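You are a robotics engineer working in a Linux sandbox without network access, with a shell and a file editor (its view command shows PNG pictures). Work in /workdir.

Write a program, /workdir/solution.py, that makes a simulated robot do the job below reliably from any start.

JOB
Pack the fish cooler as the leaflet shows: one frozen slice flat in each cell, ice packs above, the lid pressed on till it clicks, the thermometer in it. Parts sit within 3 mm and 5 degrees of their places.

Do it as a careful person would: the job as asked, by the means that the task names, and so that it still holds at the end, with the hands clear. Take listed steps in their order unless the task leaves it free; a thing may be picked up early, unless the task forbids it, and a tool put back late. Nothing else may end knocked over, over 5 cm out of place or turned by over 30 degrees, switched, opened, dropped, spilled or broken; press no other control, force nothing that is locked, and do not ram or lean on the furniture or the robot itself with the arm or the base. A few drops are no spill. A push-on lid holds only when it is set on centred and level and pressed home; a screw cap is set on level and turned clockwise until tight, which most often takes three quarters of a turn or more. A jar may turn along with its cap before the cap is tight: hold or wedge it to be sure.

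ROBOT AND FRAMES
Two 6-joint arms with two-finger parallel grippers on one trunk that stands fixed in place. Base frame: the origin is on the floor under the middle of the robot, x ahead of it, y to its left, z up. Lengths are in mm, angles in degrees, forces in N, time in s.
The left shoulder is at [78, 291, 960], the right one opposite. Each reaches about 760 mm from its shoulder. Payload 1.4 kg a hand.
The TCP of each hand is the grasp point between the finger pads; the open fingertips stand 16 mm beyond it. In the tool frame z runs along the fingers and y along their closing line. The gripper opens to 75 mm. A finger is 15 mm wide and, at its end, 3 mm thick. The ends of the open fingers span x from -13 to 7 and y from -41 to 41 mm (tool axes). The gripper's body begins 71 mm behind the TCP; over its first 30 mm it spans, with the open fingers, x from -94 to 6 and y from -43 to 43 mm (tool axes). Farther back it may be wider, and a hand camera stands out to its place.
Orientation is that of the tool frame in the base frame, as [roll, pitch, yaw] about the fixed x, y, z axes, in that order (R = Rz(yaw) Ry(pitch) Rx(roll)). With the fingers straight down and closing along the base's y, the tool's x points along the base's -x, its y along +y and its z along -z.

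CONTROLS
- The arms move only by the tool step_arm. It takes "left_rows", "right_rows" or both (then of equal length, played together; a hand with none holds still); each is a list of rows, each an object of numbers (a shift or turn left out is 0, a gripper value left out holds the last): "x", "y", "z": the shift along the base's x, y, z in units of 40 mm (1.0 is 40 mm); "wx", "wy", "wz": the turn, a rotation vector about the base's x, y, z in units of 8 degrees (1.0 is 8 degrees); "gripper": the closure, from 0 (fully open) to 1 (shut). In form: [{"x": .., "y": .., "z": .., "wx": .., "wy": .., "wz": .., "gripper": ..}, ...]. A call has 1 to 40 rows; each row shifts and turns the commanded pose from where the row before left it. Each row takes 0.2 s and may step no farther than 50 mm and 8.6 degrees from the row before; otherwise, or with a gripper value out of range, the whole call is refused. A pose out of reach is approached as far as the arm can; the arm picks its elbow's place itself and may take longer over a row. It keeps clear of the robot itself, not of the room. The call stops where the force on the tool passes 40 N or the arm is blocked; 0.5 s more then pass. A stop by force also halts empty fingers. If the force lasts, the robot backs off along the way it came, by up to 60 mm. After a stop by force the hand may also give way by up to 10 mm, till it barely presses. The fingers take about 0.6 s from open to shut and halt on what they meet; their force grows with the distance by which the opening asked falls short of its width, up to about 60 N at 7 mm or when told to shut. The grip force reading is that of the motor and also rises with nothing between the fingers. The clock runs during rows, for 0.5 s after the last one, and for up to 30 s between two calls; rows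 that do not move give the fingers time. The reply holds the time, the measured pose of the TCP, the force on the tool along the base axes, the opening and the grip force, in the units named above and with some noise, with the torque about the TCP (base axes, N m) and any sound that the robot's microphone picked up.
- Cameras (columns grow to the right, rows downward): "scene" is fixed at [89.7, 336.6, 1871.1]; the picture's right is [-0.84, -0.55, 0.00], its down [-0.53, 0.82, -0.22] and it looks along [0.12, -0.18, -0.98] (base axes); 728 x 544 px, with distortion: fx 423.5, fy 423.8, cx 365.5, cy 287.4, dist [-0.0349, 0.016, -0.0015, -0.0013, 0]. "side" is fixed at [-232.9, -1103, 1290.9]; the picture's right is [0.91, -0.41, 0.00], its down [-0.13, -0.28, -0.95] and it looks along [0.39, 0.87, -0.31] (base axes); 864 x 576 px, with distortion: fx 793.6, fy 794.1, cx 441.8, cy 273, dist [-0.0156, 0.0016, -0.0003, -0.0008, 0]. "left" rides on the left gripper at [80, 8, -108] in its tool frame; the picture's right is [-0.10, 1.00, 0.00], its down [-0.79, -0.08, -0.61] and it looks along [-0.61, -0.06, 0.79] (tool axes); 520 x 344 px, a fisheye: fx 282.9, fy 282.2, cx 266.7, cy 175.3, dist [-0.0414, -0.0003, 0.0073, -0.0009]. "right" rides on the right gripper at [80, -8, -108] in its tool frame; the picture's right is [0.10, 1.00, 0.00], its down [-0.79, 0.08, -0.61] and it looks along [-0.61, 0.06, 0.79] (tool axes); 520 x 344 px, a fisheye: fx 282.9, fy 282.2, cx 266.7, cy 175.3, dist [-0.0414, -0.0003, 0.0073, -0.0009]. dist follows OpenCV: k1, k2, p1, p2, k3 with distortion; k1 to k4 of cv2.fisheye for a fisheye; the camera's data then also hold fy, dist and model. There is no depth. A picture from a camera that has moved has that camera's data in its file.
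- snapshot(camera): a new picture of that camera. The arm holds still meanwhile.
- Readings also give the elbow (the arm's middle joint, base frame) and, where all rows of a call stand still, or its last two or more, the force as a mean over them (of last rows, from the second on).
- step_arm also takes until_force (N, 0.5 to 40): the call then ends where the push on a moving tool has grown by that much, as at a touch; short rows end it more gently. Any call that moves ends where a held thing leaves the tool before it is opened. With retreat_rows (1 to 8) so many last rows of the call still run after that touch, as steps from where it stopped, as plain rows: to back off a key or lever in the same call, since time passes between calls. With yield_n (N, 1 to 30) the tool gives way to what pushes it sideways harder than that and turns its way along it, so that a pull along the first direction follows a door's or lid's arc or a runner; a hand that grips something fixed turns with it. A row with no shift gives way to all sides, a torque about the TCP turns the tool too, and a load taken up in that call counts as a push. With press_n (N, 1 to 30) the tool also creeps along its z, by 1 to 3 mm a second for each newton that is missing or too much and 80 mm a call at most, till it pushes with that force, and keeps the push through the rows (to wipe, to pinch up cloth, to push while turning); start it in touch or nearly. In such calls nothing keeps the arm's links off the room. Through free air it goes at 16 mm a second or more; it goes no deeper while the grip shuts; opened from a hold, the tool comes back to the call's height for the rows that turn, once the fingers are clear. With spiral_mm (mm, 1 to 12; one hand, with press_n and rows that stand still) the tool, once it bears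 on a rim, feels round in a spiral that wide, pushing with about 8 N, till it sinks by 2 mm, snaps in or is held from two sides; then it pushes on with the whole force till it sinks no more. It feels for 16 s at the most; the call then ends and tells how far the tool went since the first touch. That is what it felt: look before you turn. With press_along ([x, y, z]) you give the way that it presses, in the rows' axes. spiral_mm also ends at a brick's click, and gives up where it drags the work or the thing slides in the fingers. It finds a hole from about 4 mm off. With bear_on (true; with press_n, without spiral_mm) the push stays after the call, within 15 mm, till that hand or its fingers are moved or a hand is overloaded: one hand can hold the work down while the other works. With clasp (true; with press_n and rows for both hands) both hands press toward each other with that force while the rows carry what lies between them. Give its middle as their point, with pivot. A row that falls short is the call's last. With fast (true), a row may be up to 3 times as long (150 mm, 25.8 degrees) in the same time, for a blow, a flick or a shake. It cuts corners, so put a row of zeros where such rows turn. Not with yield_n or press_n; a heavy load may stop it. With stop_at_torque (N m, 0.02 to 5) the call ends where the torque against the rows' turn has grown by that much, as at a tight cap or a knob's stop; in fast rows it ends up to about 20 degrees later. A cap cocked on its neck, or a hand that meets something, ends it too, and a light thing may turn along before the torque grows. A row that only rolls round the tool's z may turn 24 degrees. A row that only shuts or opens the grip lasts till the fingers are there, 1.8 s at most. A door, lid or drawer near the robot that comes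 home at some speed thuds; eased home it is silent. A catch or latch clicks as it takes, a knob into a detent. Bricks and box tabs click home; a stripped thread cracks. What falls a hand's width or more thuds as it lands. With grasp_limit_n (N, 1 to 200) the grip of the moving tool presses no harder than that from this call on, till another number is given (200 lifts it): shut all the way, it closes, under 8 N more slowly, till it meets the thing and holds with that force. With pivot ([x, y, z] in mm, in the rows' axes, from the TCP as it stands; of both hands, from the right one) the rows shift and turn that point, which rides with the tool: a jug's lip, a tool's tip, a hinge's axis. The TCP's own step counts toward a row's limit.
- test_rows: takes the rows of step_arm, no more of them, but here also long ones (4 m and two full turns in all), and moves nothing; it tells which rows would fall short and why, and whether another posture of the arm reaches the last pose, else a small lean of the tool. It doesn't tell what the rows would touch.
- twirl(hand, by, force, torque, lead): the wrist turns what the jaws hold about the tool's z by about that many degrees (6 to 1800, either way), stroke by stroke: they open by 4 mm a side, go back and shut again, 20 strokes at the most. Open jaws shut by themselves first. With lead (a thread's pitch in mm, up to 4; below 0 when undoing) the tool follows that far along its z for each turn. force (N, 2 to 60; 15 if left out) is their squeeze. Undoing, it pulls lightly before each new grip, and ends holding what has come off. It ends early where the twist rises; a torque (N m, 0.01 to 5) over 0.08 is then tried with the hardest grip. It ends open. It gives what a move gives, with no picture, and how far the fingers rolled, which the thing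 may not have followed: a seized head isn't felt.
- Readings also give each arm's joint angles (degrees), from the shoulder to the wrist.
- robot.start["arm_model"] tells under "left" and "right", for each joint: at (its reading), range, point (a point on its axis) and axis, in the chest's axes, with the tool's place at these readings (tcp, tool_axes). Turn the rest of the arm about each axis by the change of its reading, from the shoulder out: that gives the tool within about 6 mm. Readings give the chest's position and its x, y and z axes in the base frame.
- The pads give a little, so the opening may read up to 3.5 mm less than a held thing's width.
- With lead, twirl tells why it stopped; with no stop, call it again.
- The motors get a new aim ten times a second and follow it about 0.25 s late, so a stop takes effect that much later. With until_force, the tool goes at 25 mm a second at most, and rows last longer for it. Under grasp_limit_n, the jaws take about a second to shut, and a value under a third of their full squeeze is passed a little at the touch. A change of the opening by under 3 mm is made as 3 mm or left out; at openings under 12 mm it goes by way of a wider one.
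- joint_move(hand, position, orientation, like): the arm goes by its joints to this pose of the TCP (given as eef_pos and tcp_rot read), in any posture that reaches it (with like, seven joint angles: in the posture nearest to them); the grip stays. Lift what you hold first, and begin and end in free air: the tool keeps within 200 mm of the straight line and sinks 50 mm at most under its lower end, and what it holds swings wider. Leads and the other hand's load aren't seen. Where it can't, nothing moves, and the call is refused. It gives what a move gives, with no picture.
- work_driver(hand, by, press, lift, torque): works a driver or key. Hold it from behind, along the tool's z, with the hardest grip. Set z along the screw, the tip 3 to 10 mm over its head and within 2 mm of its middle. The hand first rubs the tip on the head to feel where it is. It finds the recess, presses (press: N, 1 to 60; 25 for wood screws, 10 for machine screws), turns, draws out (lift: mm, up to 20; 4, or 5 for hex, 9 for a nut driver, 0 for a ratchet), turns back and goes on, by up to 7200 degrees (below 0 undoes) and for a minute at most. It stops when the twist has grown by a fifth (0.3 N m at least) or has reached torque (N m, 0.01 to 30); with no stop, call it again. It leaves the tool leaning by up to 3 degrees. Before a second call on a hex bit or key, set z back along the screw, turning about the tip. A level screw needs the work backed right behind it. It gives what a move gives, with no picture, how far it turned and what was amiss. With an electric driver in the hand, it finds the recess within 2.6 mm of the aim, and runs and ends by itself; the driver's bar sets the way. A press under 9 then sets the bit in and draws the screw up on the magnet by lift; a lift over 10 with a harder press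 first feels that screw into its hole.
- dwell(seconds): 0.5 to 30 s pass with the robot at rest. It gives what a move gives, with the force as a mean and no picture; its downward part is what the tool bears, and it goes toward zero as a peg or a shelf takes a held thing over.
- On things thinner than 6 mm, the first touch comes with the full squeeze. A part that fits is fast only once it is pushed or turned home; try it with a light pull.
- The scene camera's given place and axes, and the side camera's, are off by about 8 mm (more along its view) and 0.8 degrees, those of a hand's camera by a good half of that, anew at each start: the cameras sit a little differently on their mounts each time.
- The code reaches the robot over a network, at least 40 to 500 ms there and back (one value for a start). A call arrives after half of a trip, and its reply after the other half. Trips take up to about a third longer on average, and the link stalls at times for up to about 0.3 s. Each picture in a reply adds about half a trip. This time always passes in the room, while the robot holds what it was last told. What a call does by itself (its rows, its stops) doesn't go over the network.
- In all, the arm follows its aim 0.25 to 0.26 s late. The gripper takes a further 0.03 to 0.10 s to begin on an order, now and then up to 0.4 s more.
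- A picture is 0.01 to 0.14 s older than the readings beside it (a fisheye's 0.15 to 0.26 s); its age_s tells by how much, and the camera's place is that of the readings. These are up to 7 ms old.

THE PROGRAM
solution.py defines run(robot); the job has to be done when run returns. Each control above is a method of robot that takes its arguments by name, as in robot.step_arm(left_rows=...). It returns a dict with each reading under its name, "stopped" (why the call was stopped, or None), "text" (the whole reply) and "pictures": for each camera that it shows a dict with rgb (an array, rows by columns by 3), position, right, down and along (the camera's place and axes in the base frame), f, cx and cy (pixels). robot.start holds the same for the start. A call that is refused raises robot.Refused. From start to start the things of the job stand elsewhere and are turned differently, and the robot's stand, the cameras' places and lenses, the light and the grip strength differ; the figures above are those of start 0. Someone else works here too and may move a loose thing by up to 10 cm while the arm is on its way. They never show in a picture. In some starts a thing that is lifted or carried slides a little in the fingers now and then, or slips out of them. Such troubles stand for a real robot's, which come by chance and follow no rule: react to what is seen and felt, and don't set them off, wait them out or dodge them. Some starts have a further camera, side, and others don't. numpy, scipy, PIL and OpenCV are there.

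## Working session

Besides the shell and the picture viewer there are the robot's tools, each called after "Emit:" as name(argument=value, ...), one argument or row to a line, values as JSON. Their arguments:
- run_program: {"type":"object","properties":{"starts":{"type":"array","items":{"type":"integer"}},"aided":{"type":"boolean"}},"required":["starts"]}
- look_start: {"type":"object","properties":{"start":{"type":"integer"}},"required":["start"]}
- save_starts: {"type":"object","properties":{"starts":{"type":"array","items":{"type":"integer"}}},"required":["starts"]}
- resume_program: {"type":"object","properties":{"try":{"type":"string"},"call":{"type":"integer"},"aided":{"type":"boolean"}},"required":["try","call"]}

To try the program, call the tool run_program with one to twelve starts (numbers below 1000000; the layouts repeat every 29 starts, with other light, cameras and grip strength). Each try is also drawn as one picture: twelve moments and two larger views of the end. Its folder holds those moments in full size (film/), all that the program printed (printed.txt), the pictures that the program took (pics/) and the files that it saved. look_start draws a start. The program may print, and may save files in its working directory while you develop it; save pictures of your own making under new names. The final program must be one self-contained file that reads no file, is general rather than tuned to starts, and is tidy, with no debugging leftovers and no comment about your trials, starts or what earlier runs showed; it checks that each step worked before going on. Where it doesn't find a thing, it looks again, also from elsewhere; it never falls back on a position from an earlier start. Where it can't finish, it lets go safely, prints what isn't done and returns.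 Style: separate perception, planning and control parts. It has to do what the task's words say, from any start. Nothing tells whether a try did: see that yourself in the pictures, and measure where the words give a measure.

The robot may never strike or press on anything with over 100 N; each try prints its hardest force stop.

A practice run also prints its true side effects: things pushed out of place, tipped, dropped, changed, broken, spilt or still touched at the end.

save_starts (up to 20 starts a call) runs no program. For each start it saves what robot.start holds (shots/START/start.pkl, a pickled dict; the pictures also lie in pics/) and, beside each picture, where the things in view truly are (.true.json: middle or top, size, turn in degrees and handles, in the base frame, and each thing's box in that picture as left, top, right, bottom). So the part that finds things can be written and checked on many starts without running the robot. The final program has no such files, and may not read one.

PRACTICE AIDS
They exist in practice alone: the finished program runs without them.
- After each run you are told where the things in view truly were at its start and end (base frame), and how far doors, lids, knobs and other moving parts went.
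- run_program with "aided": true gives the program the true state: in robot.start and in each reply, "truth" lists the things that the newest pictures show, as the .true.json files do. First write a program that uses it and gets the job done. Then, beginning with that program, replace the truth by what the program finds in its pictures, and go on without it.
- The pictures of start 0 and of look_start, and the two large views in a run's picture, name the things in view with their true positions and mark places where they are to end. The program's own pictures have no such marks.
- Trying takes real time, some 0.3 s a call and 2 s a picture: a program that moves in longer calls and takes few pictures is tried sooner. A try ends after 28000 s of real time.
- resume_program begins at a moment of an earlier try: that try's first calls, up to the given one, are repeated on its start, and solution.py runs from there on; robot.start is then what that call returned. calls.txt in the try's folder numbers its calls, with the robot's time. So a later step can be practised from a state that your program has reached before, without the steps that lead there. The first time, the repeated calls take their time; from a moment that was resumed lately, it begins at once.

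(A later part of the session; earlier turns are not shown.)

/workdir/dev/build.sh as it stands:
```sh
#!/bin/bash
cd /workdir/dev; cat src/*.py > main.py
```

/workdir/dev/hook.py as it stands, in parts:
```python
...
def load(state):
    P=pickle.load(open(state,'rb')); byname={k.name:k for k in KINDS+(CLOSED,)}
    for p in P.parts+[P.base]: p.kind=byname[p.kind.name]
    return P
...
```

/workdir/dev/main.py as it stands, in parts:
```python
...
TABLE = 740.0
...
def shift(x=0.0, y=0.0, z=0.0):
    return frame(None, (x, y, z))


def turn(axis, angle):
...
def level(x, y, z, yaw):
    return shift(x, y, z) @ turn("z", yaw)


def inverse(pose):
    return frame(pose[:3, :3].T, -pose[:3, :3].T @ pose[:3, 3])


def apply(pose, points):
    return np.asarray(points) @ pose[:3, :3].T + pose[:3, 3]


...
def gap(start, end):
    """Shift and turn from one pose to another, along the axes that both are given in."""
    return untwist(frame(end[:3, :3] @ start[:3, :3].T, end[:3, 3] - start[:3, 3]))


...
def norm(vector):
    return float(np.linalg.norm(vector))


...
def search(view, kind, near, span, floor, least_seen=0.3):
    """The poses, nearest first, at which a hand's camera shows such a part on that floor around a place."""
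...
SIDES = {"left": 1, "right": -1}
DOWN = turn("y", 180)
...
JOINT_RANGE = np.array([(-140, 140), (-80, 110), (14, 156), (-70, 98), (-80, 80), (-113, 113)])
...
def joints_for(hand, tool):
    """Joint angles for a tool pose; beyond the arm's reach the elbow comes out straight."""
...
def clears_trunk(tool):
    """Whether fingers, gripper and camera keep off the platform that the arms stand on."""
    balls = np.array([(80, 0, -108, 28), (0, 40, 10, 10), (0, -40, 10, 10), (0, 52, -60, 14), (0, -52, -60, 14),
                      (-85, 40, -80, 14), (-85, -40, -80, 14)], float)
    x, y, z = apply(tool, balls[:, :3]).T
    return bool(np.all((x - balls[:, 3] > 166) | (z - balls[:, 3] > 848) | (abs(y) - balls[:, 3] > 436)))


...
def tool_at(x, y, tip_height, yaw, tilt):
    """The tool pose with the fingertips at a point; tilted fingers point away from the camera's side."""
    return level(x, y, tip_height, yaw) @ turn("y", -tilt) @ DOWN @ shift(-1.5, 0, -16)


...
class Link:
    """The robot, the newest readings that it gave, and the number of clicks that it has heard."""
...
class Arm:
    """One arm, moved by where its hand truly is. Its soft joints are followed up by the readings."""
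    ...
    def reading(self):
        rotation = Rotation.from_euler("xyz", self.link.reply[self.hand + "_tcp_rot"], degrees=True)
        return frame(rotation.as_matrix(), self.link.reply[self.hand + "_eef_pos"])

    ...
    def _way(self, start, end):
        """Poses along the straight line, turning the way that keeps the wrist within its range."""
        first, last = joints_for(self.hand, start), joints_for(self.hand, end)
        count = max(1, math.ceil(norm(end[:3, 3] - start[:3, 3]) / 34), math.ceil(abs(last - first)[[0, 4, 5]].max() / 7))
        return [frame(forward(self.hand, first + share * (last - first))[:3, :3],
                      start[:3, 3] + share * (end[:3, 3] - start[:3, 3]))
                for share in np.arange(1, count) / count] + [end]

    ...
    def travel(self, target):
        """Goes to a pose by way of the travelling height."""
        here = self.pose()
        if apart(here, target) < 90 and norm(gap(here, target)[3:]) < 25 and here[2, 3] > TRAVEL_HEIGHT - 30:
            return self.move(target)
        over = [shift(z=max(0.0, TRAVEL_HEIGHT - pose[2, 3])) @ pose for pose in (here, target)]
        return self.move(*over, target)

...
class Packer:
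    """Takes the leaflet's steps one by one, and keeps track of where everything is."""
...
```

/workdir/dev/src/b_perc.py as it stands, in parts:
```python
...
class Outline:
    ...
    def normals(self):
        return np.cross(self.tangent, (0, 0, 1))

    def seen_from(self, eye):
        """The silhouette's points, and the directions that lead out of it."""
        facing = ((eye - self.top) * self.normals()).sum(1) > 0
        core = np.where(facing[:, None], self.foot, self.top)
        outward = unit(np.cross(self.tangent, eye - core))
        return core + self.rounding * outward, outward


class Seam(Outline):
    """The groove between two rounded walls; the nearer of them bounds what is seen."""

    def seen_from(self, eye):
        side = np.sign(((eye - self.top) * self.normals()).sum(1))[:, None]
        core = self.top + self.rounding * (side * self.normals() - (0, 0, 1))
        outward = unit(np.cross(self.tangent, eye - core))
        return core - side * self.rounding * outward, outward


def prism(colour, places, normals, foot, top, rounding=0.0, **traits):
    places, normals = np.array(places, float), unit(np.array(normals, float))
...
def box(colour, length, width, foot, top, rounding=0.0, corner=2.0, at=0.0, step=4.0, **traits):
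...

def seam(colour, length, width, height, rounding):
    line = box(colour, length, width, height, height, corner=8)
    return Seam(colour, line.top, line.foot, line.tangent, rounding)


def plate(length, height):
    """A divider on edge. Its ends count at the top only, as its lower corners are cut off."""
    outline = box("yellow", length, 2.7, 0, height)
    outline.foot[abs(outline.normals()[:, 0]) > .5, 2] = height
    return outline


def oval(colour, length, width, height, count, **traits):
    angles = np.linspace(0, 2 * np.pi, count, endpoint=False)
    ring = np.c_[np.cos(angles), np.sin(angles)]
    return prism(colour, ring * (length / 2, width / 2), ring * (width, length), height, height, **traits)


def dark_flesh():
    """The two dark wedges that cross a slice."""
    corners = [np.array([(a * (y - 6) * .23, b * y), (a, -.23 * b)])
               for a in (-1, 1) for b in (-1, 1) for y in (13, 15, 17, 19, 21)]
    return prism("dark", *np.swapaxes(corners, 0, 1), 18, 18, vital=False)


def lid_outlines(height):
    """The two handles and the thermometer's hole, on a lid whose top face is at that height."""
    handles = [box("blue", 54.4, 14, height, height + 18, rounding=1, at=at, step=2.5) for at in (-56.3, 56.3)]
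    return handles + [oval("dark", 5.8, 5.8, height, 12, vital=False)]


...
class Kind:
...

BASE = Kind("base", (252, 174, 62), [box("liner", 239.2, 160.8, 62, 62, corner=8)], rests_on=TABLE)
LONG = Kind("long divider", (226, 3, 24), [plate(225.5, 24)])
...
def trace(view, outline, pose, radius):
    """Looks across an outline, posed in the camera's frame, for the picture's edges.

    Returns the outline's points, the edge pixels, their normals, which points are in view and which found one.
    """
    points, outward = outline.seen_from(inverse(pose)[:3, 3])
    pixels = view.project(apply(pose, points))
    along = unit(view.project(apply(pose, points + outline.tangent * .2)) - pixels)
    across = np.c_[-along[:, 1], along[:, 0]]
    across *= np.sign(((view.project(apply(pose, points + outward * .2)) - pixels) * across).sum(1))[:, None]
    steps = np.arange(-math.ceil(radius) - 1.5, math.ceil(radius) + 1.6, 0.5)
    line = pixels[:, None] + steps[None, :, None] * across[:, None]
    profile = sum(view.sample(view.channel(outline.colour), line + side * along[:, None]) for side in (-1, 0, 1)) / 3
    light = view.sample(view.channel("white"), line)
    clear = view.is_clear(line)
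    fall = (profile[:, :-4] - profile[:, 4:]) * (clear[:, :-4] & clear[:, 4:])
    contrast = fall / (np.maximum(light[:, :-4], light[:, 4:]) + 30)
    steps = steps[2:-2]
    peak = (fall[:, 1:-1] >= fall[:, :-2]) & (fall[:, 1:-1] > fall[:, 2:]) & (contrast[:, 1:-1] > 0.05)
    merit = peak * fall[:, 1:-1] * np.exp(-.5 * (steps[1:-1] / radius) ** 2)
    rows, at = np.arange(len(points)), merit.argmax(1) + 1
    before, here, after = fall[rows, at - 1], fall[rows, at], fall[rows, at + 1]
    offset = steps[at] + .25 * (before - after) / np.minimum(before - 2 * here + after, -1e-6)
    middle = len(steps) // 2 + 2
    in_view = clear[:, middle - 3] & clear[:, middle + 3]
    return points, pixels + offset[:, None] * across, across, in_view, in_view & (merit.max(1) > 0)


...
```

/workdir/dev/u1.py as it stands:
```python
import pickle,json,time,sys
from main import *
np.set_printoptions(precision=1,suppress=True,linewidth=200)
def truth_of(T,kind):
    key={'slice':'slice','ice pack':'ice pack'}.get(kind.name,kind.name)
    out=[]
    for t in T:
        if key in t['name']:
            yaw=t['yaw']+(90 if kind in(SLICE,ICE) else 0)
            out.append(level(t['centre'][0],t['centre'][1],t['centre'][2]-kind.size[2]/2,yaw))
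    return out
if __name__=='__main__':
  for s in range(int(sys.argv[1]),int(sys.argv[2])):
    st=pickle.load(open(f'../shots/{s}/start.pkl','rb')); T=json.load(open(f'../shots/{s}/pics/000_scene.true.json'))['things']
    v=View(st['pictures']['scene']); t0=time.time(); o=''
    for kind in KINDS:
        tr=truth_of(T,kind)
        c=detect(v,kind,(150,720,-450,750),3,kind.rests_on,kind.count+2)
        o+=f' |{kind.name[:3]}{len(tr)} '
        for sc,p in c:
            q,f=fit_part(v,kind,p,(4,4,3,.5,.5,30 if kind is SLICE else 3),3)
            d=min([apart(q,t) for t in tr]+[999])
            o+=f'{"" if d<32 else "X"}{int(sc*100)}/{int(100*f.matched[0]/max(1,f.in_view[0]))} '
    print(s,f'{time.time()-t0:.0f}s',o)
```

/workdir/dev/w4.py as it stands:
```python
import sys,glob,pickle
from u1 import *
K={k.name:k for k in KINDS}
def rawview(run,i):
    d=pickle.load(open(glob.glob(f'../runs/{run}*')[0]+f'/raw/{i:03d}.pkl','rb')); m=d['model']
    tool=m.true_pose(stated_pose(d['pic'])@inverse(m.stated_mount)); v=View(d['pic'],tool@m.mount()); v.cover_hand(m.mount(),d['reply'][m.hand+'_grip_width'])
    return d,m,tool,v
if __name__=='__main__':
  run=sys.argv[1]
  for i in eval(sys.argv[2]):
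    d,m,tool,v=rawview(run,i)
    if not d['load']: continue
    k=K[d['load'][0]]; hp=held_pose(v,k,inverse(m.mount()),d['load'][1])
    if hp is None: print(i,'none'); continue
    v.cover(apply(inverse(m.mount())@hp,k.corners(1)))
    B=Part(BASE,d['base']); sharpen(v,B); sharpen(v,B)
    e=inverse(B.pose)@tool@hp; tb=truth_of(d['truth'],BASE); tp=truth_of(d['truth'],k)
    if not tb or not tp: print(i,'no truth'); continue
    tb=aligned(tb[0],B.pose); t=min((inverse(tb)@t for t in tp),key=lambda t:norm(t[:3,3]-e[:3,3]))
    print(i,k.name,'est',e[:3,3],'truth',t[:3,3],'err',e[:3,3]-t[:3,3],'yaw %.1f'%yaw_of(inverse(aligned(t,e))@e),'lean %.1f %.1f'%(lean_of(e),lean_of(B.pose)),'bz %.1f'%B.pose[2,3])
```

View /workdir/v/a.png

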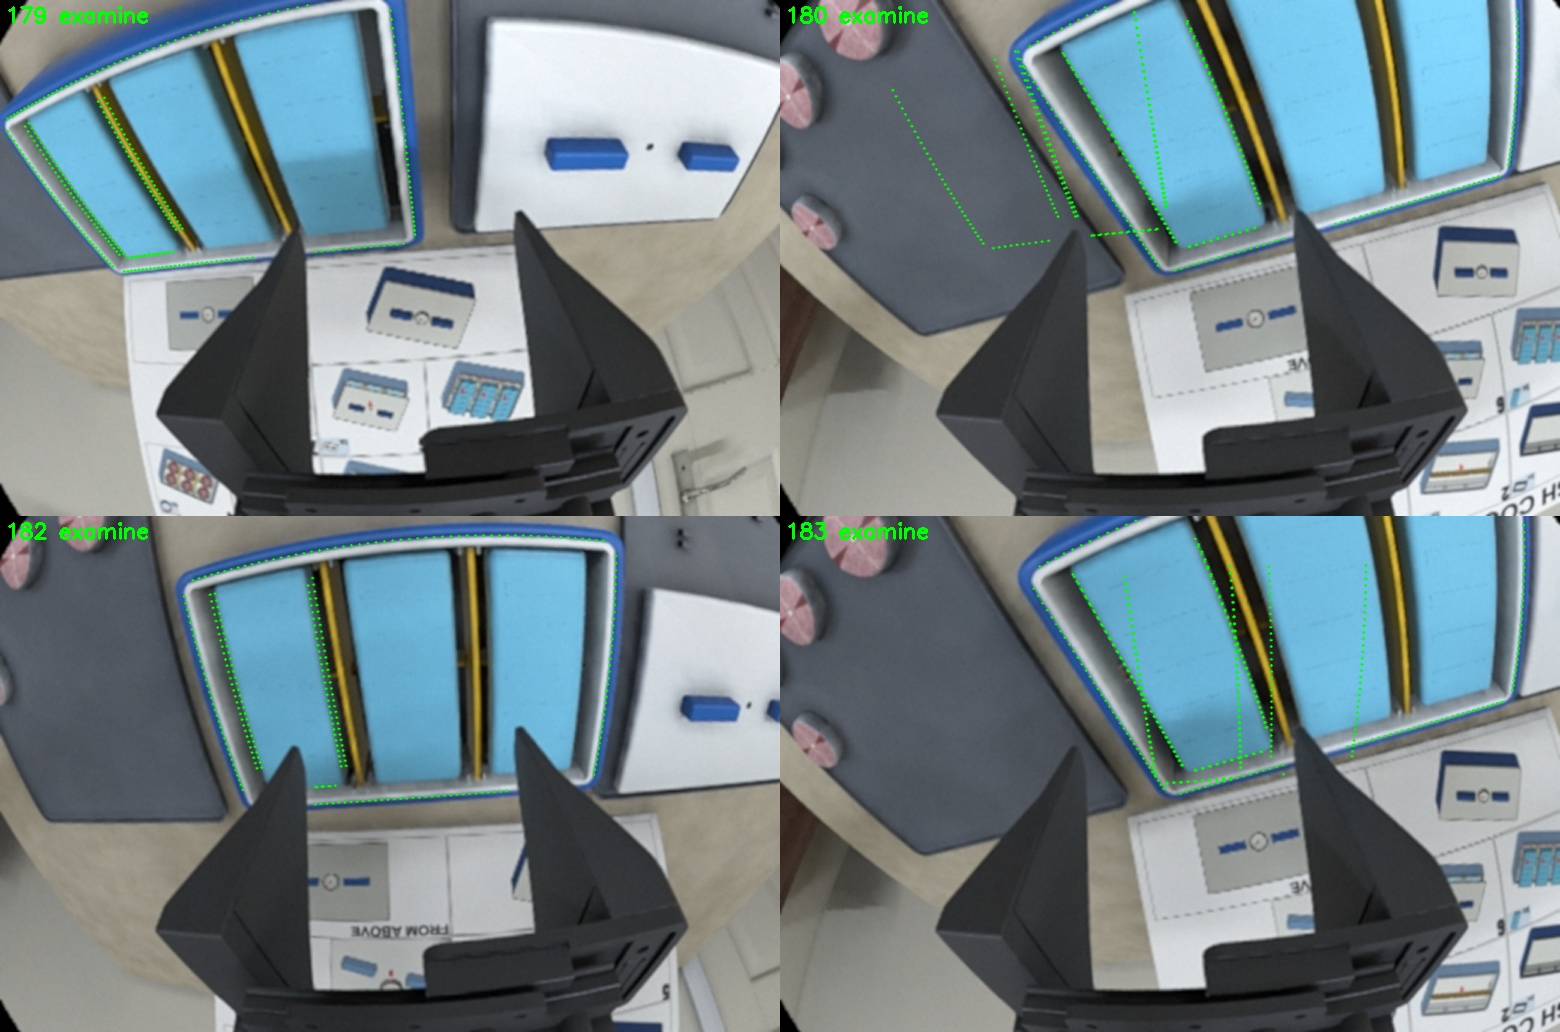

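```bash
cd /workdir/dev; cp -r src src_v1; python3 - <<'E'
import re
p='src/b_perc.py'; s=open(p).read()
def rep(a,b):
    global s
    assert s.count(a)==1,(s.count(a),a)
    s=s.replace(a,b)
rep('''    def seen_from(self, eye):
        """The silhouette's points, and the directions that lead out of it."""
        facing = ((eye - self.top) * self.normals()).sum(1) > 0
        core = np.where(facing[:, None], self.foot, self.top)
''','''    def facing(self, eye):
        return ((eye - self.top) * self.normals()).sum(1) > 0

    def seen_from(self, eye):
        """The silhouette's points, and the directions that lead out of it."""
        core = np.where(self.facing(eye)[:, None], self.foot, self.top)
''')
rep('''        return core + self.rounding * outward, outward


class Seam(Outline):''','''        return core + self.rounding * outward, outward

    def trusted(self, eye):
        return np.ones(len(self.top), bool)


class Ridge(Outline):
    """A top face that is told from its surroundings only where its own sides do not show beside it."""

    def trusted(self, eye):
        return ~self.facing(eye)


class Seam(Outline):''')
rep('''def seam(colour''','''def ridge(outline):
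    return Ridge(**vars(outline))


def seam(colour''')
rep('''def plate(length, height):
    """A divider on edge. Its ends count at the top only, as its lower corners are cut off."""
    outline = box("yellow", length, 2.7, 0, height)
    outline.foot[abs(outline.normals()[:, 0]) > .5, 2] = height
    return outline


''','')
rep('''*np.swapaxes(corners, 0, 1), 18, 18, vital=False)''','''*np.swapaxes(corners, 0, 1), 18.2, 18.2, vital=False)''')
rep('''box("blue", 54.4, 14, height, height + 18, rounding=1, at=at, step=2.5) for at in (-56.3, 56.3)]''','''box("blue", 54.8, 14.6, height, height + 16.8, rounding=1.1, at=at, step=2.5) for at in (-56, 56)]''')
rep('oval("dark", 5.8, 5.8, height','oval("dark", 6, 6, height')
a=s.index('BASE = Kind("base"'); b=s.index('KINDS = ')
s=s[:a]+'''BASE = Kind("base", (252, 174, 62), [seam("liner", 239.8, 161, 61.4, 1.5)], rests_on=TABLE)
LONG = Kind("long divider", (226, 3, 24), [box("yellow", 225.4, 2.9, 23.5, 23.5)])
CROSS = Kind("cross divider", (148, 3, 42), [box("yellow", 147.7, 3.1, 41.5, 41.5)], count=2)
SLICE = Kind("slice", (62, 50, 18), [oval("pink", 60, 48.5, 17.5, 48, slack=.8), dark_flesh(),
                                     oval("white", 4.9, 4.9, 18.2, 16, vital=False)], count=6)
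ICE = Kind("ice pack", (148, 56, 20), [box("cyan", 146.2, 55.5, .9, 19.9, rounding=3.9)], count=3)
LID = Kind("lid", (252, 174, 36), lid_outlines(18))
CLOSED = Kind("closed cooler", (252, 174, 92), lid_outlines(74), rests_on=TABLE)
THERMOMETER = Kind("thermometer", (36, 36, 28), [oval("white", 32.6, 32.6, 27.8, 32, slack=.5),
                                                 oval("dark", 3.5, 3.5, 27.7, 24, vital=False)], rests_on=747.0)
'''+s[b:]
rep('''    in_view = clear[:, middle - 3] & clear[:, middle + 3]
''','''    in_view = clear[:, middle - 3] & clear[:, middle + 3] & outline.trusted(inverse(pose)[:3, 3])
''')
open(p,'w').write(s)
E
./build.sh; for r in 010_start19 010_start0; do python3 w4.py $r "range(20,180 if '19' in '$r' else 62)" | cut -c1-130 | awk 'NR%2==0' | head -60; done
```

```text
23 long divider est [-3.8  0.8 65.4] truth [-3.   1.1 68. ] err [-0.9 -0.3 -2.6] yaw -0.3 lean 0.5 0.1 bz 741.9
28 cross divider est [-158.7   22.5  150.2] truth [-158.3   23.5  153. ] err [-0.4 -1.  -2.8] yaw 0.2 lean 0.3 0.3 bz 740.8
33 cross divider est [160.8 -17.7 129.9] truth [159.4 -19.6 133. ] err [ 1.4  1.8 -3.1] yaw 0.2 lean 0.5 0.4 bz 741.2
38 slice est [-38.8  53.2 116. ] truth [-40.1  55.4 118. ] err [ 1.3 -2.2 -2. ] yaw 0.5 lean 0.8 0.2 bz 740.8
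40 slice est [-77.4 -35.7  20. ] truth [-78.2 -34.3  21. ] err [ 0.9 -1.4 -1. ] yaw 0.9 lean 1.3 0.2 bz 740.6
48 slice est [ -0.2 -35.7  65.8] truth [ -0.2 -34.   68. ] err [-0.1 -1.7 -2.2] yaw 0.7 lean 0.5 0.1 bz 741.3
59 slice est [156.5  47.8 157.2] truth [156.8  49.6 158. ] err [-0.3 -1.8 -0.8] yaw 1.1 lean 0.8 0.1 bz 741.1
61 slice est [162.3  40.7 159.5] truth [162.6  43.4 161. ] err [-0.3 -2.7 -1.5] yaw 1.2 lean 0.4 0.1 bz 740.8
63 none
67 none
69 slice est [160.6  42.8 156.5] truth [160.6  44.4 158. ] err [ 0.  -1.6 -1.5] yaw 1.1 lean 0.2 0.0 bz 740.7
71 slice est [161.5  41.3 158.1] truth [161.6  43.4 159. ] err [-0.1 -2.1 -0.9] yaw -0.1 lean 0.2 0.0 bz 740.8
73 slice est [-407.8   79.9   44.6] truth [-404.3   84.2   45. ] err [-3.5 -4.3 -0.4] yaw 0.4 lean 0.7 0.1 bz 740.2
77 none
79 none
83 slice est [156.6  49.9 155.6] truth [156.9  51.6 157. ] err [-0.3 -1.6 -1.4] yaw 0.9 lean 0.3 0.0 bz 740.8
85 slice est [159.7  43.5 156.2] truth [159.7  45.5 157. ] err [ 0.1 -1.9 -0.8] yaw 0.9 lean 0.2 0.0 bz 740.5
87 slice est [161.5  43.3 157.8] truth [161.7  45.4 159. ] err [-0.2 -2.1 -1.2] yaw 0.4 lean 0.5 0.0 bz 740.7
89 slice est [-409.8   74.1   39.5] truth [-405.5   78.2   40. ] err [-4.2 -4.1 -0.5] yaw 0.6 lean 0.8 0.0 bz 740.1
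93 none
95 slice est [-412.1   71.3   40.3] truth [-408.6   76.3   40. ] err [-3.5 -5.   0.3] yaw 0.4 lean 1.3 0.0 bz 740.1
99 none
101 slice est [-411.8   71.2   43.1] truth [-408.6   76.3   43. ] err [-3.2 -5.1  0.1] yaw 0.7 lean 1.3 0.0 bz 740.1
105 none
107 slice est [-411.8   74.3   44.4] truth [-407.5   79.3   44. ] err [-4.3 -5.   0.4] yaw 0.6 lean 1.3 0.0 bz 740.1
111 none
113 slice est [-411.2   69.2   41.5] truth [-406.7   74.2   41. ] err [-4.5 -5.   0.5] yaw 0.6 lean 1.7 0.0 bz 740.1
117 none
119 slice est [-414.8   66.6   40.9] truth [-410.8   71.4   40. ] err [-4.1 -4.8  0.9] yaw 0.5 lean 1.1 0.0 bz 740.1
123 none
125 slice est [-417.3   68.    42.8] truth [-412.7   72.4   42. ] err [-4.6 -4.4  0.8] yaw -0.1 lean 1.3 0.0 bz 740.1
129 none
131 slice est [-417.6   66.3   39.9] truth [-413.8   70.5   40. ] err [-3.8 -4.2 -0.1] yaw 0.9 lean 1.1 0.0 bz 740.1
135 none
137 slice est [-416.8   60.7   43.8] truth [-412.9   67.5   44. ] err [-3.9 -6.8 -0.2] yaw 0.2 lean 1.9 0.0 bz 740.1
141 none
143 slice est [-419.6   65.3   39.7] truth [-415.8   69.6   39. ] err [-3.8 -4.2  0.7] yaw 1.3 lean 1.3 0.0 bz 740.1
147 none
149 slice est [-418.3   63.3   39.3] truth [-414.9   67.5   39. ] err [-3.4 -4.2  0.3] yaw 0.2 lean 1.4 0.0 bz 740.1
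153 none
155 slice est [-419.8   62.8   42.5] truth [-415.8   69.6   43. ] err [-3.9 -6.8 -0.5] yaw 0.2 lean 1.6 0.0 bz 740.1
159 ice pack est [-78.3   2.9  68.2] truth [-78.    2.7  68. ] err [-0.4  0.2  0.2] yaw -0.1 lean 0.4 0.2 bz 741.0
164 ice pack est [ -3.3  38.4 111.1] truth [ -2.6  39.1 112. ] err [-0.7 -0.7 -0.9] yaw -0.4 lean 0.2 0.1 bz 741.2
166 ice pack est [ 1.  -0.7 41.8] truth [ 1.  1. 42.] err [-0.1 -1.6 -0.2] yaw 0.2 lean 0.3 0.3 bz 741.4
176 ice pack est [152.7  27.3 146.2] truth [153.   25.7 146. ] err [-0.3  1.6  0.2] yaw -0.0 lean 0.5 0.1 bz 741.0
178 ice pack est [76.7  1.  41.9] truth [77.1  0.3 42. ] err [-0.3  0.6 -0.1] yaw -0.1 lean 0.2 0.2 bz 741.2
23 long divider est [ 1.   1.8 70. ] truth [ 0.  2. 71.] err [ 1.  -0.2 -1. ] yaw -0.3 lean 0.5 0.3 bz 740.9
25 long divider est [  6.6 160.5 126.2] truth [  6. 160. 127.] err [ 0.6  0.5 -0.8] yaw 0.1 lean 0.1 0.4 bz 741.8
27 long divider est [ 3.3  0.8 44.8] truth [ 1.  0. 46.] err [ 2.3  0.8 -1.2] yaw 0.1 lean 0.5 0.3 bz 740.7
29 long divider est [ 0.5  0.9 69. ] truth [ 0.  1. 70.] err [ 0.5 -0.1 -1. ] yaw -0.2 lean 0.4 0.3 bz 740.8
31 long divider est [304.1  96.7  42.8] truth [303.  99.  40.] err [ 1.1 -2.3  2.8] yaw -0.7 lean 0.3 0.4 bz 739.4
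35 long divider est [ 0.8  1.1 69.5] truth [-2.  1. 69.] err [2.8 0.1 0.5] yaw -0.3 lean 0.2 0.3 bz 740.9
37 long divider est [ 1.7  0.1 69.3] truth [-1.  0. 69.] err [2.7 0.1 0.3] yaw -0.4 lean 0.2 0.3 bz 741.2
39 long divider est [ 1.7  2.1 68.8] truth [-1.  2. 69.] err [ 2.7  0.1 -0.2] yaw -0.4 lean 0.1 0.3 bz 741.2
43 long divider est [  7.6 158.8 125.2] truth [  8. 158. 125.] err [-0.4  0.8  0.2] yaw -0.3 lean 0.3 0.4 bz 742.3
45 long divider est [ 1.1 -0.2 44.1] truth [ 0. -1. 44.] err [1.1 0.8 0.1] yaw -0.1 lean 0.5 0.3 bz 740.8
56 cross divider est [-37.9   1.   67.4] truth [-37.  -2.  70.] err [-0.9  3.  -2.6] yaw -0.0 lean 0.2 0.4 bz 740.6
61 cross divider est [40.1  2.  65.7] truth [40.  1. 68.] err [ 0.1  1.  -2.3] yaw 0.1 lean 0.4 0.4 bz 740.2
```

```bash
cd /workdir/dev; cp main.py main_probe.py; cat > ../solution.py <<'E'
import sys; sys.path.insert(0,'/workdir/dev')
import main_probe as M
from main_probe import *
import pickle
def run(robot):
    link=Link(robot); rng=np.random.default_rng(1); out=[]
    M.clears_trunk=lambda t: True
    def ok(h,T):
        q=joints_for(h,T); return min((q-JOINT_RANGE[:,0]).min(),(JOINT_RANGE[:,1]-q).min())>1
    arms={h:Arm(link,h) for h in SIDES}
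    for h in SIDES:
        x,y,z=Packer.PARKS[0]; arms[h].travel(level(x,y*SIDES[h],z,0)@turn('y',-10)@DOWN)
    while len(out)<520:
        h='left' if rng.random()<.7 else 'right'; arm=arms[h]
        y=rng.uniform(-200,620)*SIDES[h]; z=rng.choice([rng.uniform(748,790),rng.uniform(790,880)])
        T=tool_at(390,y,z,rng.uniform(-180,180),rng.uniform(-10,46))
        if not all(ok(h,shift(dx,0,dz)@T) for dx,dz in((0,0),(0,60),(-100,0),(-140,0))): continue
        way=arm._way(arm.reading(),shift(z=60)@T); way=[way[i] for i in np.unique(np.linspace(0,len(way)-1,7).round().astype(int))][1:]+[T]
        n0=len(way); way+=[shift(-7*i)@T for i in range(1,40-n0+1)]
        rows=[]; c=arm.reading()
        for w in way:
            rows.append(dict(zip(("x","y","z","wx","wy","wz"),map(float,gap(c,w)/(40,40,40,8,8,8))))); c=w
        try: t=robot.test_rows(**{h+'_rows':rows})['text']
        except robot.Refused as e: t='REF '+str(e)
        out.append((h,way,n0,t))
    pickle.dump(out,open('probe.pkl','wb'))
E
```

```text
(no output)
```

Emit:
run_program(
  starts=[0],
  aided=true,
)

```text
start 0: the program ran to its end; ended at 287 s after 522 calls; force stops 0; side effects: none; picture: runs/011_start0/film.png
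truly, at the start (base frame, mm): blue cooler base middle [415.0, 180.0, 771.0], turned -90.0 degrees; long divider middle [314.0, 478.0, 756.0], turned -89.0 degrees; cross divider middle [273.0, 523.0, 765.0], turned -89.0 degrees; cross divider middle [233.0, 523.0, 765.0], turned -89.0 degrees; frozen fish slice middle [249.0, -39.0, 753.0], turned -78.0 degrees; frozen fish slice middle [256.0, -130.0, 753.0], turned -92.0 degrees; frozen fish slice middle [256.0, -243.0, 753.0], turned 120.0 degrees; frozen fish slice middle [331.0, -32.0, 753.0], turned -95.0 degrees; frozen fish slice middle [338.0, -124.0, 753.0], turned -81.0 degrees; frozen fish slice middle [346.0, -215.0, 753.0], turned 90.0 degrees; ice pack middle [461.0, -22.0, 754.0], turned -86.0 degrees; ice pack middle [468.0, -114.0, 754.0], turned -86.0 degrees; ice pack middle [475.0, -206.0, 754.0], turned -86.0 degrees; round thermometer middle [255.0, 388.0, 761.0], turned -89.0 degrees; white cooler lid middle [442.0, 480.0, 762.0], turned -89.0 degrees; right fish tray middle [382.0, -121.0, 745.0], turned -86.0 degrees
truly, at the end (base frame, mm): blue cooler base middle [415.0, 180.0, 771.0], turned -90.0 degrees; long divider middle [314.0, 478.0, 756.0], turned -89.0 degrees; cross divider middle [273.0, 523.0, 765.0], turned -89.0 degrees; cross divider middle [233.0, 523.0, 765.0], turned -89.0 degrees; frozen fish slice middle [249.0, -39.0, 753.0], turned -78.0 degrees; frozen fish slice middle [256.0, -130.0, 753.0], turned -92.0 degrees; frozen fish slice middle [256.0, -243.0, 753.0], turned 120.0 degrees; frozen fish slice middle [331.0, -32.0, 753.0], turned -95.0 degrees; frozen fish slice middle [338.0, -124.0, 753.0], turned -81.0 degrees; frozen fish slice middle [346.0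, -215.0, 753.0], turned 90.0 degrees; ice pack middle [461.0, -22.0, 754.0], turned -86.0 degrees; ice pack middle [468.0, -114.0, 754.0], turned -86.0 degrees; ice pack middle [475.0, -206.0, 754.0], turned -86.0 degrees; round thermometer middle [255.0, 388.0, 761.0], turned -89.0 degrees; white cooler lid middle [442.0, 480.0, 762.0], turned -89.0 degrees; left fish tray middle [374.0, 479.0, 752.0], turned -89.0 degrees
```

```bash
cd /workdir/dev; cat > x2.py <<'E'
import pickle,re,collections
from main import *
np.set_printoptions(precision=1,suppress=True,linewidth=200)
P=pickle.load(open('../runs/011_start0/probe.pkl','rb'))
C=collections.Counter(); D=[]
for h,way,n0,t in P:
    m=re.search(r'\(row (\d+): ([^;]*); short by ([\d.]+) mm and ([\d.]+)',t)
    if not m: C[t[:40]]+=1; continue
    r=int(m[1]); why=m[2]; C[why[:34]+(' (early)' if r<=n0 else '')]+=1
    if r>n0 and 'body' in why: D.append((h,way[r-2],way[r-1],way[n0-1:r+10]))
    elif r>=n0 and 'body' not in why:
        q=joints_for(h,way[r-1]); lw=min((q-JOINT_RANGE[:,0]).min(),(JOINT_RANGE[:,1]-q).min())
        if lw>0: print(h,why[:30],q,way[r-1][:3,3],m[3],m[4])
print(C)
pickle.dump(D,open('trunk.pkl','wb'))
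E=[]
for h,a,b,ws in D:
    # margin of my model: how far my first refusal lies before the true one
    x=b[0,3]-60
    while x<420 and not clears_trunk(shift(x-b[0,3])@b): x+=2
    E.append((x-a[0,3],h,b,joints_for(h,b)))
E.sort(key=lambda e:e[0])
print(np.percentile([e[0] for e in E],[0,5,25,50,75,95,100]))
for e in E[:25]:
    T=e[2]; print('%.0f'%e[0],e[1],T[:3,3],'xaxis',T[:3,0],'z',T[:3,2],e[3])
E
python3 x2.py
```

```text
Counter({"the arm would meet the robot's bod": 387, 'every row is in reach': 123, 'joint 6 at its end (1 is at the sh': 10})
[-67.  -67.  -13.    1.    7.   40.2 129. ]
-67 left [195.1  12.6 868.8] xaxis [ 0.7  0.7 -0.2] z [-0.1 -0.1 -1. ] [-66.7  14.3  99.4  61.9  10.2  66.6]
-67 right [ 219.4 -419.4  863.4] xaxis [-0.7  0.6 -0.3] z [ 0.2 -0.2 -0.9] [-36.5 -18.4 133.   47.3   1.9   5.8]
-67 left [174.2 240.5 884.9] xaxis [ 0.2  0.9 -0.4] z [-0.1 -0.4 -0.9] [-18.6 -32.6 134.6  76.7  21.4  86.5]
-67 left [199.3  -6.  867. ] xaxis [ 0.5  0.6 -0.6] z [-0.4 -0.5 -0.8] [-54.3  11.4 107.4  48.2  36.3  68.8]
-67 right [ 179.5 -377.7  880.4] xaxis [-0.5  0.9 -0.2] z [ 0.1 -0.1 -1. ] [-35.9 -25.6 132.4  64.8   3.7  24. ]
-67 right [274.8  81.8 804.5] xaxis [ 0.8 -0.6  0.2] z [ 0.1 -0.1 -1. ] [ 69.4  48.9  63.7  69.4   8.4 -76.2]
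-67 left [180.4  73.8 874.7] xaxis [-0.6  0.5 -0.6] z [ 0.5 -0.4 -0.8] [-69.3 -20.6 137.3  28.8 -17.1 -23.2]
-67 left [251.3 358.8 858.5] xaxis [-0.9 -0.2 -0.5] z [ 0.4  0.1 -0.9] [ 17.3 -27.  140.9  39.2   0.7   1.3]
-67 left [155.9 493.5 853.8] xaxis [-0.3 -0.7 -0.6] z [ 0.2  0.5 -0.8] [ 62.2 -30.5 147.1  27.8  -2.9  -4.1]
-67 left [181.7 247.5 874.5] xaxis [-0.5 -0.6 -0.6] z [ 0.4  0.5 -0.8] [ -51.2  -26.   136.8   77.4  -35.5 -103.9]
-67 right [193.8 -43.2 872.6] xaxis [ 0.5 -0.9 -0.1] z [-0.   0.1 -1. ] [ 67.6  12.  102.   63.6  -3.1 -52.6]
-67 left [201.5 471.1 813.8] xaxis [-0.3  0.9  0. ] z [-0.  0. -1.] [ 39.5  -0.8 133.1  47.6  -0.2 109.7]
-67 right [201.5 -70.2 871.6] xaxis [-0.3 -0.9  0. ] z [-0. -0. -1.] [ 60.   14.  100.4  65.7   0.  -10.1]
-67 left [164.  223.5 885.8] xaxis [-0.4  0.8 -0.4] z [ 0.2 -0.3 -0.9] [-32.4 -43.2 138.9  66.   10.   27.9]
-67 left [157.7 377.2 888.7] xaxis [ 0.6 -0.8  0. ] z [ 0. -0. -1.] [ 60.3 -29.  133.6  76.2   2.1 -67.4]
-67 right [ 235.2 -209.3  848.6] xaxis [-0.8 -0.  -0.6] z [ 0.6  0.  -0.8] [ 36.7 -30.9 147.1  34.3  18.3  29. ]
-67 left [187.7 288.2 884.9] xaxis [ 0.2  0.9 -0.4] z [-0.1 -0.3 -0.9] [  2.3 -29.1 133.   80.5  20.1 102.5]
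-67 left [246.2 367.9 876.6] xaxis [-0.9 -0.4 -0.3] z [ 0.3  0.1 -0.9] [ 19.8 -22.4 132.5  49.6  -0.9  -2.5]
-67 left [238.7 287.  894.4] xaxis [-0.9 -0.3 -0.4] z [ 0.4  0.1 -0.9] [ -7.1 -29.8 132.2  57.8  -9.4 -24.3]
-67 left [192.5 -47.8 872.8] xaxis [ 0.4  0.6 -0.7] z [-0.4 -0.5 -0.7] [-57.9  15.  103.1  42.9  38.   60.7]
-67 left [189.4 137.3 873.7] xaxis [-0.3  0.6 -0.7] z [ 0.3 -0.6 -0.7] [-43.3 -45.8 151.4  31.2  14.   14.4]
-67 left [ 172.6 -102.8  867.9] xaxis [-0.8  0.3 -0.6] z [ 0.5 -0.2 -0.8] [-81.5  24.5  89.1  47.  -30.  -54.9]
-67 left [186.1 174.1 877.2] xaxis [-0.7  0.7 -0.2] z [ 0.1 -0.1 -1. ] [-45.2 -16.6 127.8  58.7   0.6   3.3]
-67 left [170.1 440.4 871.4] xaxis [-0.9  0.4 -0.3] z [ 0.3 -0.1 -1. ] [ 53.5 -18.2 130.   64.   16.   75. ]
-67 left [192.9 180.5 875.3] xaxis [-0.9  0.5 -0.2] z [ 0.1 -0.1 -1. ] [-41.  -16.  127.9  58.5  -1.9 -11.2]
```

```bash
cd /workdir/dev; cat > x3.py <<'E'
import pickle,re,collections
from main import *
from scipy.optimize import least_squares
np.set_printoptions(precision=0,suppress=True,linewidth=200)
D=pickle.load(open('trunk.pkl','rb'))
pts=dict(cam=(80,0,-108),tipa=(0,40,10),tipb=(0,-40,10),ra=(0,52,-60),rb=(0,-52,-60),ba=(-85,40,-80),bb=(-85,-40,-80),fa=(-60,38,-50),fb=(-60,-38,-50),wr=(-44,0,-166))
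rows=[]
for h,a,b,ws in D:
    x=b[0,3]-60
    while x<420 and not clears_trunk(shift(x-b[0,3])@b): x+=2
    if x-a[0,3]<-8:
        m=shift(3.5)@b
        W={k:apply(m,p) for k,p in pts.items()}
        low=sorted((k for k in W if W[k][2]<885),key=lambda k:W[k][0])[:2]
        rows.append((m[1,3]*SIDES[h],f"{h[0]} {x-a[0,3]:.0f} tcp{m[:3,3]} q{joints_for(h,m)[2:]} cam{W['cam']} wr{W['wr']} "+' '.join(k+str(W[k]) for k in low)))
rows.sort()
for r in rows[::2]: print(r[1])
E
python3 x3.py
```

```text
r -11 tcp[225. 184. 828.] q[ 85.  19. -12. -14.] cam[217.  53. 857.] wr[220. 108. 982.] ra[171. 148. 873.] tipa[185. 193. 820.]
r -17 tcp[225. 117. 766.] q[ 88.  31. -42. -65.] cam[309.  14. 786.] wr[279.  51. 914.] tipa[190.  97. 759.] fa[191.  99. 843.]
l -11 tcp[215. -86. 825.] q[ 96.  32.  -6. -12.] cam[148.  13. 887.] wr[196. -58. 994.] rb[157. -93. 879.] tipb[ 185. -112.  816.]
l -37 tcp[260. -68. 795.] q[66. 67. -1. 54.] cam[299.  -1. 904.] wr[ 236. -109.  960.] bb[ 181. -122.  873.] fb[ 196. -101.  844.]
r -67 tcp[183.  35. 869.] q[115.  29.  27.  38.] cam[ 73. -35. 903.] wr[ 124.   -3. 1026.] tipa[167.  72. 862.] tipb[210.   5. 862.]
r -67 tcp[187.  26. 877.] q[102.  47.  12.  29.] cam[ 98. -47. 945.] wr[ 169.   11. 1047.] tipa[164.  60. 867.] tipb[215.  -2. 867.]
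l -67 tcp[203.  -6. 867.] q[107.  49.  36.  69.] cam[281.  97. 902.] wr[ 244.   48. 1025.] tipb[167.  13. 859.] tipa[231. -35. 859.]
r -9 tcp[222. -10. 788.] q[121.  20. -36. -60.] cam[ 277. -129.  818.] wr[253. -77. 943.] fa[182. -14. 864.] tipa[183. -21. 780.]
l -15 tcp[206.  11. 831.] q[  98.   65.  -29. -104.] cam[101. -53. 886.] wr[168. -11. 997.] ra[153.  40. 884.] tipa[189.  48. 823.]
l -67 tcp[195.  14. 875.] q[110.  44.  -2.  -5.] cam[138. 112. 948.] wr[ 186.   30. 1046.] tipb[163.  -9. 866.] tipa[232.  31. 866.]
l -15 tcp[214.  30. 831.] q[127.  20.  -8. -13.] cam[130. 121. 884.] wr[183.  64. 997.] cam[130. 121. 884.] rb[155.  17. 883.]
l -47 tcp[260.  36. 801.] q[101.  52.   3.  75.] cam[320.  98. 904.] wr[237.  12. 969.] fb[193.  21. 854.] rb[225.  75. 860.]
r -67 tcp[197. -43. 873.] q[102.  64.  -3. -53.] cam[ 241. -118.  975.] wr[ 181.  -15. 1041.] tipa[162. -63. 863.] tipb[231. -22. 863.]
r -13 tcp[208. -50. 829.] q[109.  60.  19. 102.] cam[121.  20. 903.] wr[ 197.  -41. 1000.] tipb[186. -83. 820.] tipa[236. -21. 820.]
l -23 tcp[216.  59. 843.] q[110.  57.  -6.  81.] cam[275.  92. 959.] wr[ 161.   29. 1003.] tipb[197.  95. 833.] tipa[236.  25. 833.]
l -67 tcp[184.  74. 875.] q[137.  28. -17. -22.] cam[ 86. 158. 910.] wr[ 133.  118. 1033.] tipb[162.  39. 867.] tipa[215. 100. 867.]
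r -67 tcp[ 184. -100.  877.] q[117.  65.   4.  82.] cam[109. -55. 979.] wr[ 211. -117. 1046.] tipb[ 163. -135.  867.] tipa[205. -67. 867.]
l -45 tcp[266. 101. 798.] q[112.  48.  -3.  72.] cam[310. 162. 910.] wr[235.  59. 962.] bb[181.  53. 874.] fb[199.  74. 845.]
l -15 tcp[240. 118. 765.] q[126.  29.  11.  55.] cam[261. 219. 852.] wr[239. 114. 936.] bb[187.  64. 862.] rb[192. 143. 823.]
l -11 tcp[206. 135. 834.] q[ 125.   59.  -30. -101.] cam[109.  58. 886.] wr[169. 106. 999.] tipa[185. 169. 826.] tipb[235. 107. 826.]
l -67 tcp[193. 137. 874.] q[151.  31.  15.  15.] cam[133. 256. 893.] wr[ 154.  215. 1022.] tipb[160. 113. 867.] tipa[232. 149. 867.]
l -57 tcp[266. 143. 805.] q[116.  50.  -8.  66.] cam[295. 198. 925.] wr[233.  82. 962.] bb[185.  77. 871.] fb[201. 102. 845.]
l -67 tcp[190. 174. 877.] q[127.  59.   1.   4.] cam[125. 247. 970.] wr[ 199.  163. 1048.] tipb[161. 146. 867.] tipa[221. 199. 867.]
l -67 tcp[196. 181. 875.] q[127.  58.  -2. -11.] cam[112. 229. 968.] wr[ 210.  173. 1046.] tipb[178. 145. 865.] tipa[218. 214. 865.]
l -63 tcp[234. 206. 820.] q[146.  29. -14. -30.] cam[113. 210. 880.] wr[197. 207. 988.] cam[113. 210. 880.] rb[205. 155. 874.]
l -67 tcp[179. 211. 869.] q[137.  65. -21. -71.] cam[ 77. 158. 939.] wr[ 159.  201. 1040.] tipa[164. 249. 860.] tipb[201. 178. 860.]
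r -13 tcp[ 240. -213.  777.] q[137.  34.  -9. -72.] cam[ 260. -308.  870.] wr[ 236. -197.  948.] ba[ 186. -152.  870.] ra[ 191. -234.  836.]
l -67 tcp[231. 223. 875.] q[128.  56.  -1.  -4.] cam[136. 258. 964.] wr[ 238.  221. 1047.] tipb[219. 185. 865.] tipa[246. 260. 865.]
l -67 tcp[165. 232. 879.] q[140.  70. -22. -61.] cam[ 54. 194. 945.] wr[ 138.  223. 1048.] tipa[156. 271. 870.] tipb[181. 195. 870.]
l -17 tcp[216. 241. 812.] q[143.  43. -17. -66.] cam[135. 166. 888.] wr[207. 233. 983.] ra[166. 266. 869.] tipa[191. 273. 802.]
l -67 tcp[185. 247. 875.] q[ 137.   76.  -36. -102.] cam[103. 149. 914.] wr[ 145.  199. 1034.] tipa[158. 278. 866.] tipb[220. 226. 866.]
l -25 tcp[222. 250. 802.] q[146.  32.  -6. -21.] cam[115. 243. 883.] wr[217. 249. 974.] cam[115. 243. 883.] ra[202. 301. 860.]
r -67 tcp[ 177. -254.  878.] q[136.  72.  -6. -67.] cam[ 191. -344.  977.] wr[ 172. -229. 1048.] tipa[ 137. -260.  868.] tipb[ 216. -247.  868.]
l -67 tcp[241. 255. 886.] q[138.  50.   8.  16.] cam[134. 312. 943.] wr[ 205.  274. 1053.] tipb[226. 217. 877.] tipa[264. 288. 877.]
l -11 tcp[187. 258. 783.] q[136.  43.   1. -11.] cam[121. 259. 900.] wr[252. 256. 942.] tipb[185. 218. 773.] tipa[187. 298. 773.]
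l -43 tcp[232. 272. 838.] q[154.  35.  18.  27.] cam[121. 337. 877.] wr[178. 304. 998.] cam[121. 337. 877.] tipb[217. 235. 830.]
l -67 tcp[191. 288. 885.] q[133.  80.  20. 102.] cam[210. 399. 958.] wr[ 194.  305. 1056.] tipb[151. 291. 876.] tipa[230. 278. 876.]
r -59 tcp[ 265. -291.  803.] q[140.  40.   9. -98.] cam[ 296. -345.  922.] wr[ 230. -230.  960.] ba[ 183. -227.  868.] fa[ 199. -252.  843.]
l -27 tcp[208. 303. 800.] q[132.  48.   0.  -5.] cam[139. 294. 915.] wr[267. 311. 961.] tipa[201. 342. 790.] ra[206. 355. 860.]
l -23 tcp[213. 309. 861.] q[129.  62.  -0. -17.] cam[138. 274. 968.] wr[ 250.  326. 1028.] tipa[196. 345. 851.] tipb[230. 273. 851.]
r -67 tcp[ 256. -320.  859.] q[138.  43.  -3.  -8.] cam[ 140. -323.  927.] wr[ 232. -320. 1029.] tipa[ 259. -280.  849.] tipb[ 261. -360.  849.]
r -23 tcp[ 201. -329.  799.] q[133.  47.   0.  -4.] cam[ 133. -323.  914.] wr[ 262. -335.  959.] tipb[ 196. -369.  789.] rb[ 202. -382.  858.]
r -67 tcp[ 177. -343.  885.] q[136.  75.   8. -68.] cam[ 166. -404. 1004.] wr[ 190. -275. 1042.] tipa[ 138. -337.  875.] tipb[ 216. -352.  875.]
l -67 tcp[255. 359. 859.] q[140.  39.   0.   1.] cam[139. 326. 919.] wr[ 220.  349. 1026.] tipa[248. 398. 850.] tipb[270. 322. 850.]
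l -13 tcp[224. 366. 812.] q[146.  36. -20. -54.] cam[183. 255. 876.] wr[213. 338. 981.] ra[166. 360. 866.] cam[183. 255. 876.]
l -13 tcp[225. 369. 823.] q[143.  49.  -9.  97.] cam[233. 431. 942.] wr[217. 301. 980.] rb[172. 366. 882.] fb[179. 307. 863.]
l -9 tcp[212. 374. 805.] q[138.  45.   1.  64.] cam[159. 437. 910.] wr[238. 344. 972.] rb[171. 342. 865.] tipb[182. 348. 795.]
r -67 tcp[ 183. -378.  880.] q[132.  65.   4.  25.] cam[ 135. -294.  975.] wr[ 192. -393. 1051.] tipb[ 149. -399.  871.] tipa[ 218. -359.  871.]
l -49 tcp[236. 382. 844.] q[138.  41.   1.   2.] cam[133. 338. 919.] wr[ 223.  376. 1016.] tipa[223. 420. 835.] tipb[255. 347. 835.]
l -27 tcp[247. 383. 780.] q[136.  38. -10. -86.] cam[286. 294. 873.] wr[241. 397. 951.] ba[182. 431. 874.] fa[192. 414. 840.]
l -67 tcp[163. 405. 878.] q[127.  67.  -0. -19.] cam[134. 329. 985.] wr[ 178.  444. 1044.] tipa[126. 419. 868.] tipb[200. 391. 868.]
l -33 tcp[252. 412. 786.] q[131.  39.   2. -84.] cam[299. 351. 897.] wr[223. 451. 951.] ba[168. 457. 864.] fa[185. 438. 835.]
l -23 tcp[235. 414. 767.] q[136.  35. -25. -92.] cam[288. 310. 832.] wr[248. 389. 936.] ba[179. 436. 875.] fa[186. 427. 837.]
r -43 tcp[ 190. -417.  818.] q[137.  42.  -0.  -1.] cam[ 117. -354.  912.] wr[ 203. -429.  989.] rb[ 149. -450.  877.] tipb[ 165. -448.  808.]
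r -15 tcp[ 171. -421.  768.] q[135.  34.   0. -16.] cam[ 102. -385.  878.] wr[ 213. -442.  933.] cam[ 102. -385.  878.] rb[ 149. -468.  828.]
l -27 tcp[162. 436. 822.] q[140.  41.  -4. -16.] cam[128. 340. 909.] wr[164. 441. 994.] ra[108. 441. 881.] tipa[125. 452. 812.]
l -67 tcp[174. 440. 871.] q[130.  64.  16.  74.] cam[ 74. 481. 952.] wr[ 169.  442. 1043.] tipb[161. 402. 862.] tipa[191. 476. 862.]
l -67 tcp[159. 493. 854.] q[147.  28.  -4.  -5.] cam[110. 375. 895.] wr[ 136.  437. 1014.] tipa[125. 514. 846.] tipb[199. 483. 846.]
```

```bash
cd /workdir/dev; cat > x3.py <<'E'
import pickle,re,collections
from main import *
np.set_printoptions(precision=0,suppress=True,linewidth=200)
P=pickle.load(open('../runs/011_start0/probe.pkl','rb'))
clear=[];blocked=[]
for h,way,n0,t in P:
    m=re.search(r'\(row (\d+): ([^;]*); short by ([\d.]+) mm and ([\d.]+)',t)
    r=int(m[1]) if m else len(way)+1
    if r>n0:
        clear+=way[max(n0-1,r-6):r-1]
        if m and 'body' in m[2]: blocked.append(way[r-1])
clear=np.array(clear); blocked=np.array(blocked)
G=np.array([(x,y,z) for x in range(-100,101,10) for y in range(0,61,10) for z in range(-130,21,10)],float)
def dist(Ts,G,X,Z,Y,R):
    out=None
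    for s in (1,-1):
        W=np.einsum('nij,gj->ngi',Ts[:,:3,:3],G*(1,s,1))+Ts[:,None,:3,3]
        d=np.stack([W[...,0]-X,abs(W[...,1])-Y,W[...,2]-Z],-1)
        d=np.linalg.norm(np.maximum(d,0),axis=-1)+np.minimum(d.max(-1),0)
        d=np.minimum(d,np.hypot(W[...,0]-60,abs(W[...,1])-300)-R)
        out=d if out is None else np.minimum(out,d)
    return out
res=[]
for X,Z,Y,R in [(160,z,y,r) for z in(845,852) for y in (420,430) for r in (40,50)]:
    rad=np.percentile(dist(clear,G,X,Z,Y,R),.3,axis=0); db=dist(blocked,G,X,Z,Y,R)-rad
    ok=rad>0; db[:,~ok]=99
    chosen=[]; cur=np.full(len(blocked),99.)
    for k in range(7):
        j=np.argmin((np.clip(np.minimum(cur[:,None],db),0,25)**1.5).sum(0)); chosen.append(j); cur=np.minimum(cur,db[:,j])
    print(X,Z,Y,R,np.percentile(cur,[50,90,97,99,100]),[tuple(np.r_[G[j],rad[j]].round().astype(int).tolist()) for j in chosen])
    if (Z,Y,R)==(845,420,50):
        for i in np.argsort(-cur)[:8]: print('   ',cur[i].round(),blocked[i][:3,3],apply(blocked[i],(80,0,-108)))
E
python3 x3.py
```

```text
160 845 420 40 [-2.  6. 17. 24. 28.] [(-20, 30, -40, 35), (90, 0, -110, 16), (0, 40, 20, 9), (-60, 0, -80, 70), (0, 50, -60, 14), (-30, 60, -130, 33), (0, 40, -10, 13)]
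160 845 420 50 [-2.  6. 10. 14. 30.] [(-20, 30, -40, 35), (100, 0, -110, 8), (0, 40, 20, 9), (-60, 0, -80, 70), (0, 50, -60, 14), (0, 40, -10, 13), (-30, 60, -100, 23)]
    30.0 [ 235. -209.  849.] [ 108. -216.  893.]
    21.0 [221. 333. 860.] [143. 270. 950.]
    20.0 [230. 206. 820.] [110. 210. 880.]
    18.0 [239. 287. 894.] [130. 250. 965.]
    14.0 [219. 221. 797.] [114. 235. 879.]
    13.0 [ 219. -419.  863.] [ 139. -345.  941.]
    13.0 [214. 389. 867.] [145. 318. 959.]
    13.0 [156. 493. 854.] [106. 375. 895.]
160 845 430 40 [-1.  6. 16. 21. 29.] [(-10, 40, -30, 21), (90, 0, -110, 15), (0, 40, 20, 9), (-60, 0, -80, 70), (0, 50, -50, 13), (-30, 60, -130, 33), (90, 20, -110, 4)]
160 845 430 50 [-1.  5. 10. 14. 24.] [(-10, 40, -30, 21), (100, 0, -110, 8), (0, 40, 20, 9), (-60, 0, -80, 70), (0, 60, -50, 6), (-30, 50, -130, 32), (80, 20, -120, 3)]
160 852 420 40 [-2.  7. 16. 22. 25.] [(-10, 30, -20, 24), (100, 0, -110, 6), (-40, 20, -70, 50), (0, 40, 20, 6), (0, 50, -50, 13), (90, 20, -110, 3), (-70, 20, -70, 47)]
160 852 420 50 [-2.  6. 11. 16. 25.] [(-20, 30, -40, 32), (90, 0, -110, 11), (0, 30, 10, 13), (-50, 10, -80, 60), (0, 50, -50, 13), (100, 0, -120, 5), (-10, 30, -20, 24)]
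160 852 430 40 [-1.  6. 17. 22. 25.] [(-10, 30, -10, 21), (100, 0, -110, 6), (-40, 20, -60, 48), (0, 40, 20, 6), (-10, 40, -50, 24), (-80, 40, -60, 26), (90, 20, -120, 1)]
160 852 430 50 [-1.  6. 11. 17. 27.] [(-10, 40, -40, 22), (90, 0, -120, 11), (0, 40, 10, 9), (-60, 0, -80, 67), (0, 60, -60, 6), (100, 0, -110, 4), (-30, 50, -130, 31)]
```

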